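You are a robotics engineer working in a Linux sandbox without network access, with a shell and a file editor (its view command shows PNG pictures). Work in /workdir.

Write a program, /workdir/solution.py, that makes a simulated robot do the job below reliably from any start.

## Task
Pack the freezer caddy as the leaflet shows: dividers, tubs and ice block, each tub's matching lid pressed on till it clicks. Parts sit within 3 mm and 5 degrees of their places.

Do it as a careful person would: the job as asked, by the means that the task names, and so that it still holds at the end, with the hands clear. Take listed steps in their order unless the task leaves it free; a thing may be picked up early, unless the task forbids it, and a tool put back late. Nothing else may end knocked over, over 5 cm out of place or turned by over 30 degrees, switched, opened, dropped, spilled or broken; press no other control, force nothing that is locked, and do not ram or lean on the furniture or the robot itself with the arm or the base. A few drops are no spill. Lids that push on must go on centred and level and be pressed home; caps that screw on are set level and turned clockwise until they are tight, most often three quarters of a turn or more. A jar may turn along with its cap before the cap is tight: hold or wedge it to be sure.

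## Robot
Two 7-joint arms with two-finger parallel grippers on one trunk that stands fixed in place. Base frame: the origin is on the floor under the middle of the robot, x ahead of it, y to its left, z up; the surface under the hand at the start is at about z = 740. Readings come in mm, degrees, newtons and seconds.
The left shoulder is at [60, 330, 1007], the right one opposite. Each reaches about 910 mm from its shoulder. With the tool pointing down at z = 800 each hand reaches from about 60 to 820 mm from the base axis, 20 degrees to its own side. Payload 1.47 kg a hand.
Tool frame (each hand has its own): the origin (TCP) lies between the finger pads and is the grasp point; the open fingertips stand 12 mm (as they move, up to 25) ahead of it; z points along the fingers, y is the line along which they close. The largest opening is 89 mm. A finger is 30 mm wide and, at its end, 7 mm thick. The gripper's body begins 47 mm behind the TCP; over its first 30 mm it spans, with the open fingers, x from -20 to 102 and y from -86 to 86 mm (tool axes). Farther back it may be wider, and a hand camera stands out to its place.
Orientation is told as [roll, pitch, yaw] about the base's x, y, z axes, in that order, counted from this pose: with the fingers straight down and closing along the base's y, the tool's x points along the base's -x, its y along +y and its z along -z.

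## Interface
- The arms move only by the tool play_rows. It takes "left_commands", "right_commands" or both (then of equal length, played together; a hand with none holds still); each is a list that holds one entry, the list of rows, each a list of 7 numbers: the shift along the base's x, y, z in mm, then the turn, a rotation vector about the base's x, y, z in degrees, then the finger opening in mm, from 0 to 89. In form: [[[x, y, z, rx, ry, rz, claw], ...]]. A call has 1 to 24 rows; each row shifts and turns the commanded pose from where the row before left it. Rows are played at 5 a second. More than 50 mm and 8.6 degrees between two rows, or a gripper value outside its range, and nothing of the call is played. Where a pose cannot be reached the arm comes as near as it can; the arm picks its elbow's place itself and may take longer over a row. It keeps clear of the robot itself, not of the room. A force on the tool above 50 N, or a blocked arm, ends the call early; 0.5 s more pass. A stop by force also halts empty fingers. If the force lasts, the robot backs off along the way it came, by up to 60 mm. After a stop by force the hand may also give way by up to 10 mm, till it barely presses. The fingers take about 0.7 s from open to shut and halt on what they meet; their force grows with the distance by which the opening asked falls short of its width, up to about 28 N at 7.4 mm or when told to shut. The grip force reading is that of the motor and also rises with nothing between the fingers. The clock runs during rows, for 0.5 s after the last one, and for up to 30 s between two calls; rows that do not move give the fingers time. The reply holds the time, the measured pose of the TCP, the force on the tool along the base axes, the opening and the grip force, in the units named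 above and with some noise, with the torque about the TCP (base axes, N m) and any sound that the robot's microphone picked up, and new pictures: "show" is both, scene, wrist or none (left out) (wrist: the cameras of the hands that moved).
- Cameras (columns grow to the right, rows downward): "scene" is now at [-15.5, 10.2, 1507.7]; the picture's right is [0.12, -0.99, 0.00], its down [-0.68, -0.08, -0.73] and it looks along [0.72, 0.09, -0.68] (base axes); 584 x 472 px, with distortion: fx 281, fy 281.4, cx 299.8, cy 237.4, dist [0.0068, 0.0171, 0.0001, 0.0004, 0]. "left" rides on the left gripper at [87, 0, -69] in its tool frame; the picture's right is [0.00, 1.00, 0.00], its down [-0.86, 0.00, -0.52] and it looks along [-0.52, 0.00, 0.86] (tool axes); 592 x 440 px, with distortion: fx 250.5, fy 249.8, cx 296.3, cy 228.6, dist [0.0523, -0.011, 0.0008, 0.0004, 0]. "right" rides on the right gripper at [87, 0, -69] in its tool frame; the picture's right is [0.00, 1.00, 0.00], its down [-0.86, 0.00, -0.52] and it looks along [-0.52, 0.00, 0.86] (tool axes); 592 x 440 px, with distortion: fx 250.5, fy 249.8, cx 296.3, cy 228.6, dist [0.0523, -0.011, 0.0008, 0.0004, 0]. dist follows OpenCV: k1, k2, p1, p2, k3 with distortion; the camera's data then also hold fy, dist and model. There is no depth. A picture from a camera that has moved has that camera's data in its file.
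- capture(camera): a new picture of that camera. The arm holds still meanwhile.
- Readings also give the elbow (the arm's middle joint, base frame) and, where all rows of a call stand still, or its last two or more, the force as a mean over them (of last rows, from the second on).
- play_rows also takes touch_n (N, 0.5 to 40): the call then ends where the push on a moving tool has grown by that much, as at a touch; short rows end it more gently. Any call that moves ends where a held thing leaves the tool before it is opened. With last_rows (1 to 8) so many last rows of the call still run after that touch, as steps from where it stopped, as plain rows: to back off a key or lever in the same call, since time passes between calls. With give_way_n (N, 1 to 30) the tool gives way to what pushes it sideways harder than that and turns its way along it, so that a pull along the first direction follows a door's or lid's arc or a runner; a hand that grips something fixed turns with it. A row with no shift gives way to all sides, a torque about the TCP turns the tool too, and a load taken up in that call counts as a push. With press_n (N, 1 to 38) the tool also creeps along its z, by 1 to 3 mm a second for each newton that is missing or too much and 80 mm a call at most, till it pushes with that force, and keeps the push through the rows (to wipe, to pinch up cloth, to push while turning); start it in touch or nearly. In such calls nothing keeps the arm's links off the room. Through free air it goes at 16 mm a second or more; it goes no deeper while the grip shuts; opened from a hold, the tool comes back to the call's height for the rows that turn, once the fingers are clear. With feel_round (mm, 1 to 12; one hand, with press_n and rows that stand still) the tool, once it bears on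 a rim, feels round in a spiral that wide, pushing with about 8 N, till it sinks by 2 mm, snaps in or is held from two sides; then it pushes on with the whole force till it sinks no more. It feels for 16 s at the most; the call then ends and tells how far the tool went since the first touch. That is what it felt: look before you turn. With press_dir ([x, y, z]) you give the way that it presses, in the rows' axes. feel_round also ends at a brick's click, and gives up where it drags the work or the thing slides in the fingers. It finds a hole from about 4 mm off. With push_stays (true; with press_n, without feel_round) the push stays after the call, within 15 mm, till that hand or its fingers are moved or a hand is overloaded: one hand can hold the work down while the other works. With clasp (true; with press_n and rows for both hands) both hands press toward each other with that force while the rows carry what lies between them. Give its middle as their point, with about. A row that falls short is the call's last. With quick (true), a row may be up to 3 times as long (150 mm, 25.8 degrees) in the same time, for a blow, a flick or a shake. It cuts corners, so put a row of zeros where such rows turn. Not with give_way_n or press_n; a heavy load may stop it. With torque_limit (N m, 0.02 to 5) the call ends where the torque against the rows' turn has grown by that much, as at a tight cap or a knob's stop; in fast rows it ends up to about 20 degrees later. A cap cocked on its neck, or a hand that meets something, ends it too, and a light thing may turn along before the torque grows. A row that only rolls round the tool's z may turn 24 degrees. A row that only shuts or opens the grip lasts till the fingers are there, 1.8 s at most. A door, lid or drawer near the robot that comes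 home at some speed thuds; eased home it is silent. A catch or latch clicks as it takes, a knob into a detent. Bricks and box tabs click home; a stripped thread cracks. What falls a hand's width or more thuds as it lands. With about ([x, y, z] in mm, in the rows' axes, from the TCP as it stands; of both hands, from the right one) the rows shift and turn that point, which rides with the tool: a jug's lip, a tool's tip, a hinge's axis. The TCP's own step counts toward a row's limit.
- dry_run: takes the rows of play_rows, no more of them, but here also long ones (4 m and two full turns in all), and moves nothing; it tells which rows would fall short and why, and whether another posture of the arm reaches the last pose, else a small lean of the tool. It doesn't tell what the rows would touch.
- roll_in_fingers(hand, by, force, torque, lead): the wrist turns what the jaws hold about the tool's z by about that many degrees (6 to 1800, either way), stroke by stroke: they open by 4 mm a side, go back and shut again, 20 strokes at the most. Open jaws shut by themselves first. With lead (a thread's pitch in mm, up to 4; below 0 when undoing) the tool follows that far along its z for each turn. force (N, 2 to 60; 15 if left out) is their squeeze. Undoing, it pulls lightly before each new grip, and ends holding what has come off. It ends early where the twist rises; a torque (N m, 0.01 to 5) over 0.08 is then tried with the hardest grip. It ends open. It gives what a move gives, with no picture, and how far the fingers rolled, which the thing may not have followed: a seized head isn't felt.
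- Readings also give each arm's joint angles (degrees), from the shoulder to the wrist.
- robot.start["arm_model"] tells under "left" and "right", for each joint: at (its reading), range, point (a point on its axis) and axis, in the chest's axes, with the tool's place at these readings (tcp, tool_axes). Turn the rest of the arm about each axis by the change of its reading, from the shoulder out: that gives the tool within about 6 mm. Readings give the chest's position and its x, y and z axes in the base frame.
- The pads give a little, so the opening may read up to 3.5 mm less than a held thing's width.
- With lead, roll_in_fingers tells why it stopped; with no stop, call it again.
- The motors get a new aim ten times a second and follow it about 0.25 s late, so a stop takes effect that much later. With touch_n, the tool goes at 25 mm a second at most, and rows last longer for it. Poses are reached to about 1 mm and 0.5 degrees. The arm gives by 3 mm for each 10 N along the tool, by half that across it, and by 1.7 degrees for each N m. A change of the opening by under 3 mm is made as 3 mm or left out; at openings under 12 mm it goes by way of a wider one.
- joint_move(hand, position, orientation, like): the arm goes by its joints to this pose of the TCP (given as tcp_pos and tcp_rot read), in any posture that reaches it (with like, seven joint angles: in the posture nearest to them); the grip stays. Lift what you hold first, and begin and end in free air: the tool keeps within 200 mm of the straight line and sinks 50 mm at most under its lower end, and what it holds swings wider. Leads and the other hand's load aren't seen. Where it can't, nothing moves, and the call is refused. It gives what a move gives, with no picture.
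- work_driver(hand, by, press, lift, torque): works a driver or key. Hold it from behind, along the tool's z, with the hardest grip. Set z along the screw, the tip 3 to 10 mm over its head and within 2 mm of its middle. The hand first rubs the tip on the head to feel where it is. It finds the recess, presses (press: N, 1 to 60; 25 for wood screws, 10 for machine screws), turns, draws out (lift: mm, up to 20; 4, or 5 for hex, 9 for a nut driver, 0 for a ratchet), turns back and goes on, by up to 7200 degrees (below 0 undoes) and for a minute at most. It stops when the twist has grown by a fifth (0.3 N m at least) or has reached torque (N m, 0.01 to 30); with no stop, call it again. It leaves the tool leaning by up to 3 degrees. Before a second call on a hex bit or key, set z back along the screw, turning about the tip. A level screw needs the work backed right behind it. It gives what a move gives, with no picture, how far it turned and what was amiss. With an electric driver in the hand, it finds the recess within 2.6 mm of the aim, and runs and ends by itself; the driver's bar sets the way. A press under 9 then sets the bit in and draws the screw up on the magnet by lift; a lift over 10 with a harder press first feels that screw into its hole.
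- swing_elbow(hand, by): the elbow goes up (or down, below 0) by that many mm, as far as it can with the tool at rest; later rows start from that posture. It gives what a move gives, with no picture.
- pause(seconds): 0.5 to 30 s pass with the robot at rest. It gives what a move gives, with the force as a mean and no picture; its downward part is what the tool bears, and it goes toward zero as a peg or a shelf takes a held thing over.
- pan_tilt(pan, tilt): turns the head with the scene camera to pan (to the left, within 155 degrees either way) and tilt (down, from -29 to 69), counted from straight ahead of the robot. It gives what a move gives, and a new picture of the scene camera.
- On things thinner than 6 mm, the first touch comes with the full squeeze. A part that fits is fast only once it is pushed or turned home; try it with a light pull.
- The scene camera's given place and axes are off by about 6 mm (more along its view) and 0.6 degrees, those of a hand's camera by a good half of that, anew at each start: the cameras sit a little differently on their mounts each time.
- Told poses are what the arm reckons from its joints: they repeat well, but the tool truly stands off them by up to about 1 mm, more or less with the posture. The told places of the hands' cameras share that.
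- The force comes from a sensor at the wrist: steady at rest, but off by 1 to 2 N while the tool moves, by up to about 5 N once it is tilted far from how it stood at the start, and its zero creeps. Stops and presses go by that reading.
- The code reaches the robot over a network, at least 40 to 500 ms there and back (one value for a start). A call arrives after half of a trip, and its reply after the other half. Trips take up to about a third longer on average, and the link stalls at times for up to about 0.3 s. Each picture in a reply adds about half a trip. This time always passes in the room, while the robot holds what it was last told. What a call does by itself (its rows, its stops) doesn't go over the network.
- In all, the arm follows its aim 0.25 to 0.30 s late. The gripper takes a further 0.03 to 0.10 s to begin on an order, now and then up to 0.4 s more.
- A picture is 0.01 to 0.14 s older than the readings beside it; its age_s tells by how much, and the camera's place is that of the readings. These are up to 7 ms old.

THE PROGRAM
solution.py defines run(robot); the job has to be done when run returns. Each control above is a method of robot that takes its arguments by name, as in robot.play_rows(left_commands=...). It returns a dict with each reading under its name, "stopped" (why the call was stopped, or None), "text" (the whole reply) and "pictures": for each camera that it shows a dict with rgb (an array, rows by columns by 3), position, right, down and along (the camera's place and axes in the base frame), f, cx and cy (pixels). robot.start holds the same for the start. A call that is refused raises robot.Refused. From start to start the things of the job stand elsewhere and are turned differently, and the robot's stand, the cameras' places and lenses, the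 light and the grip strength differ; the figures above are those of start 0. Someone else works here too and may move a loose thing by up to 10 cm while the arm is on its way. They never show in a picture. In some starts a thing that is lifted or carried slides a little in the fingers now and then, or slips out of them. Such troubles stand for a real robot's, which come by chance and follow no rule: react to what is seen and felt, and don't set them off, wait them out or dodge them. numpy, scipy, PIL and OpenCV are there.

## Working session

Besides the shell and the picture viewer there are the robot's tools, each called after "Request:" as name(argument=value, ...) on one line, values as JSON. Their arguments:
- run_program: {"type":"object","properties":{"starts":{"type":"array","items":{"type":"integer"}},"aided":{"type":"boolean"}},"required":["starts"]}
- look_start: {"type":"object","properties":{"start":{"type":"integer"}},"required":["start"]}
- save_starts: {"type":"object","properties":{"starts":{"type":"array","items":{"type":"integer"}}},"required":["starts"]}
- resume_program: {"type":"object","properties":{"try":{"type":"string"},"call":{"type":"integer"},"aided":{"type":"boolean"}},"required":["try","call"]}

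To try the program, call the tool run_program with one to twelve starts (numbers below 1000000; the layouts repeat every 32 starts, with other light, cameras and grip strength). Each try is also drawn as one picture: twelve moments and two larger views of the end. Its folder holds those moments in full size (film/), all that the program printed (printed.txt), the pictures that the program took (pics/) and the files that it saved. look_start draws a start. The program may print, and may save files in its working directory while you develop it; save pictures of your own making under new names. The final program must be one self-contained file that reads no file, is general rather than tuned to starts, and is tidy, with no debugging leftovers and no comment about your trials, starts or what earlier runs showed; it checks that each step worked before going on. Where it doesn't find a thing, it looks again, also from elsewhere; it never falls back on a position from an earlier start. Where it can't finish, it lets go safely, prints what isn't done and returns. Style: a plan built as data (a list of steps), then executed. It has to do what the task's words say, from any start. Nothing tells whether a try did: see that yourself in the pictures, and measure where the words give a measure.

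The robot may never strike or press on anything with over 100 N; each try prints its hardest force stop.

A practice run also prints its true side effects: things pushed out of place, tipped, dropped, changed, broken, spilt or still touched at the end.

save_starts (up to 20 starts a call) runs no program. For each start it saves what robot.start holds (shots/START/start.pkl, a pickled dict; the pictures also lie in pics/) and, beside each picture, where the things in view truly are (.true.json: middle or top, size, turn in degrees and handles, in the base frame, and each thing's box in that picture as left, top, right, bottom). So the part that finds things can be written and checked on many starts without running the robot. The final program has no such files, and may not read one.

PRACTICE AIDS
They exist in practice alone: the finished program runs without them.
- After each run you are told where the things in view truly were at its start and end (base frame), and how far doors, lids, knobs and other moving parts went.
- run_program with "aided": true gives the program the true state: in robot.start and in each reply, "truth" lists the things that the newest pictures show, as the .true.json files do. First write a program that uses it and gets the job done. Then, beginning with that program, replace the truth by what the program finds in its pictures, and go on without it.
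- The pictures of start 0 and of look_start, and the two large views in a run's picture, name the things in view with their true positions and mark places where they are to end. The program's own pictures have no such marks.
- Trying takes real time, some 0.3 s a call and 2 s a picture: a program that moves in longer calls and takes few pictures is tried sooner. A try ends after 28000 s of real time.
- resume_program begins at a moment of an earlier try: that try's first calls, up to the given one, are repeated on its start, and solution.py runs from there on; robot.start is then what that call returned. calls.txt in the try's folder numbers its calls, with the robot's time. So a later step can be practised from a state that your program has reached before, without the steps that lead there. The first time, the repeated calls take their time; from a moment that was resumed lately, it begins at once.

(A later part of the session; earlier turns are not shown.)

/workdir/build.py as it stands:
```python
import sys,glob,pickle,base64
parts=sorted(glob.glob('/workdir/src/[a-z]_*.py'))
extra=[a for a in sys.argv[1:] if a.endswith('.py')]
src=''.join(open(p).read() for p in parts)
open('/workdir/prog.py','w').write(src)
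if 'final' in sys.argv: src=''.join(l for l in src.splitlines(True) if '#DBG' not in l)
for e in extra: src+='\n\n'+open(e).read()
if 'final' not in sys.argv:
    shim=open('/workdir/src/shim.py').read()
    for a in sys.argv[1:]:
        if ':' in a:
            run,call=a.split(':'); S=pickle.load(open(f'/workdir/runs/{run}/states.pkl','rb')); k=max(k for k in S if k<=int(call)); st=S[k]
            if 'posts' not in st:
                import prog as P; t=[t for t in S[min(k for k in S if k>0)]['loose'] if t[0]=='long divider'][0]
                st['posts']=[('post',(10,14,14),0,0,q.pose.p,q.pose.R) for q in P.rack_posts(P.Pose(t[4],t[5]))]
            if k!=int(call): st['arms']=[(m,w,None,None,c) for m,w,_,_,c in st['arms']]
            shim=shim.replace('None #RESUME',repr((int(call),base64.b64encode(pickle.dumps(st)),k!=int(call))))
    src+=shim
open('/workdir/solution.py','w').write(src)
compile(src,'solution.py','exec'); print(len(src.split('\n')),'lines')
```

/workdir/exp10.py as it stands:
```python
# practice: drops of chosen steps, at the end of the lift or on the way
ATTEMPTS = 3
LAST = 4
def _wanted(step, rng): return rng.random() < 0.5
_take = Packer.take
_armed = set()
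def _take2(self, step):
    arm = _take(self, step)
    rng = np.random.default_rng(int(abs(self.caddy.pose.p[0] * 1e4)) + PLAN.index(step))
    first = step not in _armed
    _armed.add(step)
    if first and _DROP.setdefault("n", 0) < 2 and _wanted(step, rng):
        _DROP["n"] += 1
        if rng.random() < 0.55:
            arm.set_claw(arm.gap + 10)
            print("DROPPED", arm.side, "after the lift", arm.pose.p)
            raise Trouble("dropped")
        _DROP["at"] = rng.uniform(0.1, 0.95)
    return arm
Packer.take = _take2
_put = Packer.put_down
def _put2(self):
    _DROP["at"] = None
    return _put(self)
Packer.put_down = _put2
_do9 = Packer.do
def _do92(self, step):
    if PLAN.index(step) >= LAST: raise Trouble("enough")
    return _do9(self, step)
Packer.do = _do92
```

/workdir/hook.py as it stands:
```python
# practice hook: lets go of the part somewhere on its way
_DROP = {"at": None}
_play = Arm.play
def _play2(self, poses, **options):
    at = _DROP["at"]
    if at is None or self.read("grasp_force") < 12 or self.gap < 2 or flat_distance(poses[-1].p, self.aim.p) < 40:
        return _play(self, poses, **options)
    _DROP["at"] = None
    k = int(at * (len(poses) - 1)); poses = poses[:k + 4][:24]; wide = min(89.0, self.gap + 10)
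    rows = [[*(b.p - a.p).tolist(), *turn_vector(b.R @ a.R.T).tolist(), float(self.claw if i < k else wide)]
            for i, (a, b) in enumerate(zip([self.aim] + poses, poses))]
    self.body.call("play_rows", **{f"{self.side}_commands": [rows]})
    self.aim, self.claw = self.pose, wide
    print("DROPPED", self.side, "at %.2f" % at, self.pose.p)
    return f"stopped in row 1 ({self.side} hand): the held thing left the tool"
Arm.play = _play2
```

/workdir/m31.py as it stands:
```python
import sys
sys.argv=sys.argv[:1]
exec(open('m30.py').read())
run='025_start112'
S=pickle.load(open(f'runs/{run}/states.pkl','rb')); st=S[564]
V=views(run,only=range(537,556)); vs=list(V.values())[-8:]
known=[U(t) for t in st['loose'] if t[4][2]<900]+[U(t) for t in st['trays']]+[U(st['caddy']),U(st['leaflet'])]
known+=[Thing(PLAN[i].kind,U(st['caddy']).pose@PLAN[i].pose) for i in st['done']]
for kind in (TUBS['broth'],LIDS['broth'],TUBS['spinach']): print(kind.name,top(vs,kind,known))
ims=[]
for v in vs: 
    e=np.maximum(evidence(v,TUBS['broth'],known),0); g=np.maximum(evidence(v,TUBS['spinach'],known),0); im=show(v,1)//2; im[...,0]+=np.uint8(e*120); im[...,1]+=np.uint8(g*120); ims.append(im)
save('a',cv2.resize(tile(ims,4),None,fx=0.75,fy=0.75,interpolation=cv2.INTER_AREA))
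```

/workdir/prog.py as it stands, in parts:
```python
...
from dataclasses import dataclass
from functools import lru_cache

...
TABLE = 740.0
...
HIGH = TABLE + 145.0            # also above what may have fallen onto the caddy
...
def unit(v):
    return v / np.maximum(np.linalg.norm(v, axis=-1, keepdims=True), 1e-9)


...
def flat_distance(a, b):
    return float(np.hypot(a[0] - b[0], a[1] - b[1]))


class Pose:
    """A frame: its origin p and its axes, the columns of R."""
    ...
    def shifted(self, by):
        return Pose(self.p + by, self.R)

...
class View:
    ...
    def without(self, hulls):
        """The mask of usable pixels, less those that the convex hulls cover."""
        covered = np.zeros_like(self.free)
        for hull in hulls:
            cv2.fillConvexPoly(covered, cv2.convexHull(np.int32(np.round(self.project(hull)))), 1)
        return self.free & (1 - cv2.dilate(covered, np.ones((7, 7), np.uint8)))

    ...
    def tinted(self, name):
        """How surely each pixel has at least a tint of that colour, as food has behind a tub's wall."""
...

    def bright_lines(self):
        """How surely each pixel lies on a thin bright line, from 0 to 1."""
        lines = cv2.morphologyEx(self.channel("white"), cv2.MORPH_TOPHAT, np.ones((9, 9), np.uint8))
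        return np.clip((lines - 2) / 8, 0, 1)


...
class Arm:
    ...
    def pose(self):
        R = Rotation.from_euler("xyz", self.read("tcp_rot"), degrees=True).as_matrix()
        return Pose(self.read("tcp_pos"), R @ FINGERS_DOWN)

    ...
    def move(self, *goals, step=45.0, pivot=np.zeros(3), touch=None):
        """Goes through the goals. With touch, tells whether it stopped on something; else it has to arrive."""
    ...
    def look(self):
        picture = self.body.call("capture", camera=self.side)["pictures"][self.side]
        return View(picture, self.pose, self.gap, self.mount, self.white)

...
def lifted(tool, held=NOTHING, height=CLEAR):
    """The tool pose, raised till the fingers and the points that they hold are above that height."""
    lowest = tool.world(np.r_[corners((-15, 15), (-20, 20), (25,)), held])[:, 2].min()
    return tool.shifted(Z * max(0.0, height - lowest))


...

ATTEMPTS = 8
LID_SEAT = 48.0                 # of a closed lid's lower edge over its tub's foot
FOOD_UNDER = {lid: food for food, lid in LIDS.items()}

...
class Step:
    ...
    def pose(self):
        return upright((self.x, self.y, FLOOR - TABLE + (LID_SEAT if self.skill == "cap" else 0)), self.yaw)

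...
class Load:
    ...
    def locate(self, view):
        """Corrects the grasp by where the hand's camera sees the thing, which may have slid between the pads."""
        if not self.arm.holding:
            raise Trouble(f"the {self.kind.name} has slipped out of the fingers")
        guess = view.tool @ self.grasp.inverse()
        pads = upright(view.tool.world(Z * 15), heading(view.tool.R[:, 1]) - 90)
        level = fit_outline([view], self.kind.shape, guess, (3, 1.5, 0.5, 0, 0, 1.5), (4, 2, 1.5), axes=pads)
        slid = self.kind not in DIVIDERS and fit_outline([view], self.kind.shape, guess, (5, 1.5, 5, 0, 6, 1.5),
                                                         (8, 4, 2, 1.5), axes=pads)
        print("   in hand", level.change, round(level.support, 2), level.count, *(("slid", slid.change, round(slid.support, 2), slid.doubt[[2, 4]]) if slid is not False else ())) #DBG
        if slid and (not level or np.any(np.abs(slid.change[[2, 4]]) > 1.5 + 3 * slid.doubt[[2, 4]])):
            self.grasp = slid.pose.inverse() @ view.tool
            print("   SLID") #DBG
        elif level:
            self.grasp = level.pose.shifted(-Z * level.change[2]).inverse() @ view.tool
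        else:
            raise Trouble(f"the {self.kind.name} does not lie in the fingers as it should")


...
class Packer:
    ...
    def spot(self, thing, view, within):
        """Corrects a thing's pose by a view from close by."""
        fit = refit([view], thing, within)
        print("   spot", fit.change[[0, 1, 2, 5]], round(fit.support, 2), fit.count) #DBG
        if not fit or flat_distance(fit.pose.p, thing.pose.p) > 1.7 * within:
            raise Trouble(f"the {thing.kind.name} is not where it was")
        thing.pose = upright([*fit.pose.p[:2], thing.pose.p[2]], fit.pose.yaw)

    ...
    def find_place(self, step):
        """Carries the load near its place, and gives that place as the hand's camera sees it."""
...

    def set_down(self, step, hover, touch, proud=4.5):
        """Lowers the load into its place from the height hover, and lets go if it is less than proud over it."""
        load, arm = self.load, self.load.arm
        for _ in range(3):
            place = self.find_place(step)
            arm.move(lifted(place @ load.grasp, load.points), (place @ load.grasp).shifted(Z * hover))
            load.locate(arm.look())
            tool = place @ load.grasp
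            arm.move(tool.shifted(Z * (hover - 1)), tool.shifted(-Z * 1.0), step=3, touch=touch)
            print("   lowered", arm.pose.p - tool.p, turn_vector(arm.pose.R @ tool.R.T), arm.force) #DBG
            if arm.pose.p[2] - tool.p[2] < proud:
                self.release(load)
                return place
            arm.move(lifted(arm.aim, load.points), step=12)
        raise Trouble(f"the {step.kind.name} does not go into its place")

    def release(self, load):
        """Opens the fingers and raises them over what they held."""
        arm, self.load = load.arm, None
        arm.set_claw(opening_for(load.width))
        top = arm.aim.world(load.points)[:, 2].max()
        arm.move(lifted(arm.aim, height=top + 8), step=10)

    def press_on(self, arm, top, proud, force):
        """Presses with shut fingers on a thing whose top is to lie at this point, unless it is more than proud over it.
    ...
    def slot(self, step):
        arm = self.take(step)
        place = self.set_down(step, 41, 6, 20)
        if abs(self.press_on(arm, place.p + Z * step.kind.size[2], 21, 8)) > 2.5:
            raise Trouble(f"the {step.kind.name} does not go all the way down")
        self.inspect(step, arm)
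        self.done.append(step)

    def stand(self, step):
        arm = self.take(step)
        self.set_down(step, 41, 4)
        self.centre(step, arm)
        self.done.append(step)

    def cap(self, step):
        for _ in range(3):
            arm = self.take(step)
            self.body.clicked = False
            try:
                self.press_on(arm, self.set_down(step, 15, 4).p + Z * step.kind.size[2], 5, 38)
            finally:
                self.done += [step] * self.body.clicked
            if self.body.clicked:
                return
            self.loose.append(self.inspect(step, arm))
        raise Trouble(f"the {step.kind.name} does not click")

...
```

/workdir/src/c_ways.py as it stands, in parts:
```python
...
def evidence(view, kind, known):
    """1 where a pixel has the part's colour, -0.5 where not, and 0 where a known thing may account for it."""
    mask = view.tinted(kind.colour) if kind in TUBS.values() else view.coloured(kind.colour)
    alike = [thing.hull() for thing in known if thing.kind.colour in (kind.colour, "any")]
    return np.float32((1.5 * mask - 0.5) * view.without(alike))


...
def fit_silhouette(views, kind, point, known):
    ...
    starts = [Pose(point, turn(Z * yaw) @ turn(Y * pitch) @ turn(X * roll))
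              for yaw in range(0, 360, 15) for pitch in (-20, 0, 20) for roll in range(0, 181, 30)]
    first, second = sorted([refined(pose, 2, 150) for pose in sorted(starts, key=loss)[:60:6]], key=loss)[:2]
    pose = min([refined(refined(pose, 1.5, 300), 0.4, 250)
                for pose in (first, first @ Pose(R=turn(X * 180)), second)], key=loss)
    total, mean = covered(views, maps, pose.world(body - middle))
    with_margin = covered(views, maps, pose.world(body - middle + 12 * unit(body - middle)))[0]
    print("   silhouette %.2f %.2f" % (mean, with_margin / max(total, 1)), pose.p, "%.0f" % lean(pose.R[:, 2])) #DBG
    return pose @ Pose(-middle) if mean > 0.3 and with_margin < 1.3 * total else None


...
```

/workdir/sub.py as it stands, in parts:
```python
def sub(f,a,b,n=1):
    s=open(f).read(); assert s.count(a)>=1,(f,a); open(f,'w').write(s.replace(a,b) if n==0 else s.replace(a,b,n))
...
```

View /workdir/view/a.png

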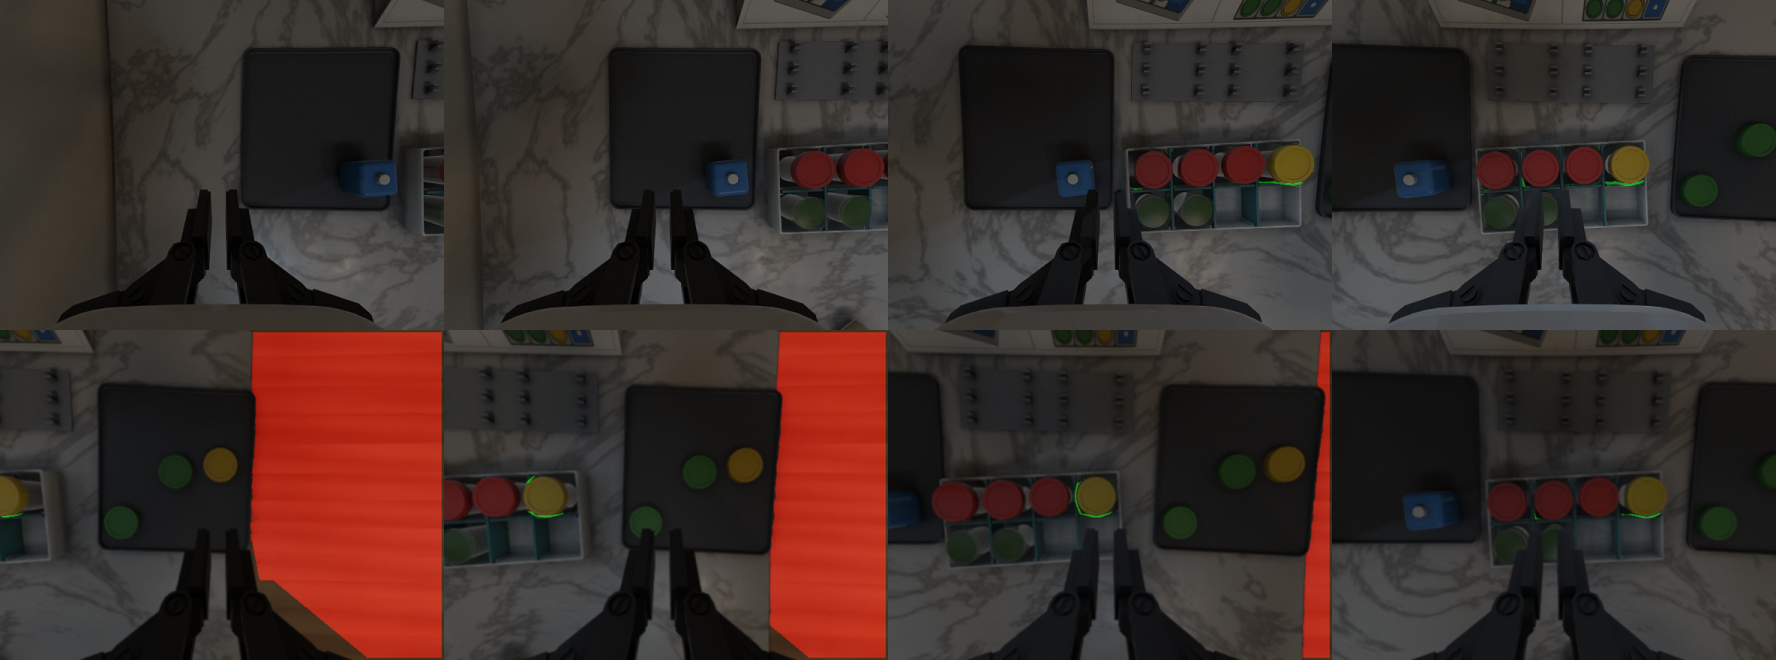

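```bash
cd /workdir && cp src_v4/c_ways.py src/c_ways.py && python3 - <<'E'
from sub import *
sub(B,'''    def bright_lines(self):''','''    @cached_property
    def wood(self):
        """The pixels that show the wooden floor: a yellowish patch far longer than any tub or lid."""
        _, labels, boxes, _ = cv2.connectedComponentsWithStats(np.uint8(self.tinted("yellow") > 0.3))
        return cv2.dilate(np.uint8((labels > 0) & (boxes[labels, 2:4].max(-1) > 230)), np.ones((7, 7), np.uint8))

    def bright_lines(self):''')
sub(A,"from functools import lru_cache","from functools import cached_property, lru_cache")
sub(W,"return np.float32((1.5 * mask - 0.5) * view.without(alike))","return np.float32((1.5 * mask * (1 - view.wood) - 0.5) * view.without(alike))")
sub(W,'''    return pose @ Pose(-middle) if mean > 0.3 and with_margin < 1.3 * total else None''',
'''    alike = mean > 0.3 and with_margin < (1.3 if kind in DIVIDERS else 0.9) * total
    return pose @ Pose(-middle) if alike and TABLE - 5 < pose.p[2] < HIGH else None''')
sub(F,'''        elif level:
''','''        elif level.support > BARELY_SEEN:
''')
sub(F,'''        if not fit or flat_distance(fit.pose.p, thing.pose.p) > 1.7 * within:''','''        if fit.support < BARELY_SEEN or flat_distance(fit.pose.p, thing.pose.p) > 1.7 * within:''')
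sub(F,'''ATTEMPTS = 8
''','''ATTEMPTS = 8
BARELY_SEEN = 0.4               # the share of an outline that is left where glare or a neighbour hides the rest
''')
sub(F,'''    def set_down(self, step, hover, touch, proud=4.5):
        """Lowers the load into its place from the height hover, and lets go if it is less than proud over it."""
        load, arm = self.load, self.load.arm
        for _ in range(3):
            place = self.find_place(step)
            arm.move(lifted(place @ load.grasp, load.points), (place @ load.grasp).shifted(Z * hover))
            load.locate(arm.look())
            tool = place @ load.grasp
''','''    def set_down(self, step, hover, touch, proud):
        """Lowers the load into its place from the height hover, and lets go if it is less than proud over it.

        A lid that lands on the rim pushes the tub toward the side to which it is off, so the next aim is the other way.
        """
        load, arm, place, allowance = self.load, self.load.arm, None, np.zeros(3)
        for _ in range(4):
            before, place = place, self.find_place(step)
            if before and step.skill == "cap":
                allowance += unit(before.p - place.p) * min(0.7, 2 * flat_distance(before.p, place.p))
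            arm.move(lifted(place @ load.grasp, load.points), (place @ load.grasp).shifted(Z * hover))
            load.locate(arm.look())
            tool = place.shifted(allowance) @ load.grasp
''')
sub(F,"self.set_down(step, 41, 6, 20)","self.set_down(step, hover=41, touch=6, proud=20)")
sub(F,"self.set_down(step, 41, 4)","self.set_down(step, hover=41, touch=4, proud=10)")
sub(F,"""                self.press_on(arm, self.set_down(step, 15, 4).p + Z * step.kind.size[2], 5, 38)""","""                place = self.set_down(step, hover=15, touch=4, proud=4.5)
                self.press_on(arm, place.p + Z * step.kind.size[2], proud=5, force=38)""")
sub(F,"self.press_on(arm, place.p + Z * step.kind.size[2], 21, 8)","self.press_on(arm, place.p + Z * step.kind.size[2], proud=21, force=8)")
sub(F,'''        self.release(load)
        return spot
''','''        self.release(load)
        self.failed_grips.clear()
        return spot
''')
E
python3 build.py >/dev/null; python3 m31.py; (python3 m30.py 025_start11{2,3,4,5,6,7} > /tmp/a1.txt 2>&1 & python3 m30.py 025_start1{18,19,20,21,22,23} > /tmp/a2.txt 2>&1; wait); cat /tmp/a1.txt /tmp/a2.txt; cat m23.py
```

```text
broth tub []
yellow lid []
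spinach tub [(array([562., -96., 784.]), 0.08)]
start112 0.79/0.00 0.85/0.00 0.82/0.00 0.80/0.00 0.80/0.36 0.85/0.00 0.78/0.00 0.42/0.00
start113 0.81/0.12 0.85/0.22 0.81/0.00 0.85/0.00 0.79/0.25 0.85/0.00 0.82/0.00 0.34/0.00
start114 0.80/0.00 0.85/0.00 0.82/0.00 0.78/0.00 0.81/0.28 0.85/0.00 0.78/0.00 0.49/0.00
start115 0.78/0.00 0.86/0.00 0.82/0.00 0.85/0.00 0.80/0.24 0.85/0.00 0.78/0.00 0.44/0.00
start116 0.79/0.00 0.85/0.00 0.82/0.00 0.85/0.00 0.81/0.29 0.85/0.00 0.79/0.00 0.43/0.00
start117 0.65/0.07 0.85/0.00 0.76/0.00 0.85/0.00 0.81/0.29 0.85/0.00 0.78/0.00 0.43/0.00
start118 0.77/0.06 0.85/0.25 0.81/0.00 0.85/0.00 0.75/0.26 0.85/0.00 0.81/0.00 0.27/0.00
start119 0.79/0.00 0.85/0.00 0.81/0.00 0.85/0.00 0.80/0.25 0.85/0.00 0.78/0.00 0.42/0.00
start120 0.74/0.08 0.85/0.00 0.82/0.00 0.85/0.00 0.78/0.27 0.85/0.00 0.78/0.00 0.25/0.00
start121 0.78/0.00 0.85/0.00 0.82/0.00 0.85/0.00 0.80/0.00 0.85/0.00 0.81/0.00 0.25/0.00
start122 0.78/0.00 0.85/0.00 0.82/0.00 0.85/0.00 0.80/0.23 0.85/0.00 0.78/0.00 0.41/0.00
start123 0.78/0.29 0.86/0.13 0.72/0.00 0.85/0.00 0.80/0.15 0.85/0.00 0.80/0.00 0.32/0.00
# find_stray on the recorded examine cases: m23.py WORD RUN...
from ex import *
import sys,time
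out=[]; prog.print=lambda *a: out.append(a)
for run in sys.argv[2:]:
    seen=set()
    for g in cases(run,sys.argv[1]):
        t=g['truth']; key=t and (tuple(t['centre']),t['tilt'])
        if key and key in seen: continue
        seen.add(key); out.clear(); t0=time.time()
        th=find_stray(g['views'],g['kind'],g['point'],g['known'])
        sil=[a[0].split()[1:] for a in out if 'silh' in a[0]]; mk=[np.round(a[1][0],0) for a in out if 'marks' in a[0]]; ol=[a[2] for a in out if 'outline' in a[0]]
        print(g['name'][1:].replace('_start','_'),g['kind'].name[:5],'T',t and (*np.int32(t['centre']).tolist(),t['tilt']),'was',g['got'] and g['got'][1],'->',th and '%.0f %.0f %.0f l%.0f %s'%(*th.middle,lean(th.pose.R[:,2]),'S'*int(th.standing)),*sum(sil,[]),*ol,*mk,flush=True)
```

```bash
cd /workdir && (timeout 570 python3 m23.py "" 025_start11{2,3,4,5,6,7} > /tmp/a1.txt 2>&1 & timeout 570 python3 m23.py "" 025_start1{18,19,20,21,22,23} > /tmp/a2.txt 2>&1; wait); cat /tmp/a1.txt /tmp/a2.txt | grep -c .; cat /tmp/a1.txt /tmp/a2.txt | grep -e "-> None" ; cat /tmp/a1.txt /tmp/a2.txt | grep -v " l0 S" | cut -c1-120
```

```text
77
25_112:564 broth T None was 71 -> None
25_112:596 broth T None was 32 -> None
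25_112:499 broth T (775, 226, 772, 77) was 78 -> 776 225 772 l78  0.78 0.45 0.76
25_112:564 broth T None was 71 -> None
25_112:596 broth T None was 32 -> None
25_113:234 tomat T (562, 222, 828, 0) was 0 -> 561 223 828 l0  0.92 0.40 0.97
25_113:352 red l T (580, -146, 753, 6) was 4 -> 579 -146 752 l4  0.94 0.55 1.00 8.0
25_114:226 tomat T (736, 197, 775, 11) was 10 -> 736 198 775 l10  0.91 0.58 1.00
25_114:337 red l T (584, -31, 798, 26) was 25 -> 585 -31 798 l25  0.94 0.24 0.94 8.0
25_114:705 ice b T (399, -64, 768, 90) was 90 -> 399 -64 768 l90  0.91 0.64 0.98 6.0
25_115:394 yello T None was 18 -> 553 -177 755 l18  0.96 0.56 1.00 8.0
25_115:480 spina T (456, 37, 832, 0) was 0 -> 457 38 832 l0  0.65 0.45 0.93
25_116:578 ice b T (443, -62, 768, 90) was 90 -> 444 -62 767 l90  0.86 0.62 0.97 2.0
25_117:239 tomat T (547, 420, 772, 0) was 0 -> 550 441 829 l0  0.75 0.51 0.97
25_117:425 red l T (478, -94, 751, 10) was 9 -> 477 -94 750 l9  0.93 0.50 1.00 8.0
25_117:552 spina T (666, 248, 765, 85) was 82 -> 666 246 767 l82  0.82 0.48 0.70
25_118:218 tomat T (586, 278, 777, 22) was 22 -> 586 277 778 l22  0.85 0.60 0.99
25_118:547 yello T None was 1 -> 495 -12 782 l1  0.95 0.54 1.00 8.0
25_118:628 ice b T (514, 361, 772, 90) was 90 -> 515 361 772 l90  0.88 0.65 0.94 6.0
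25_120:334 red l T (536, -68, 751, 10) was 10 -> 535 -69 751 l10  0.88 0.54 0.88 8.0
25_120:466 spina T (486, 208, 765, 85) was 80 -> 486 210 766 l80  0.51 0.17 0.59
25_120:552 broth T (495, 501, 772, 77) was 74 -> 495 502 773 l74  0.83 0.51 0.75
25_121:387 red l T (524, -249, 755, 18) was 17 -> 525 -249 754 l17  0.94 0.53 0.99 8.0
25_123:554 yello T None was 5 -> 539 -198 753 l5  0.98 0.57 1.00 8.0
```

```bash
cd /workdir && python3 build.py hook.py exp10.py
```

```text
1909 lines
```

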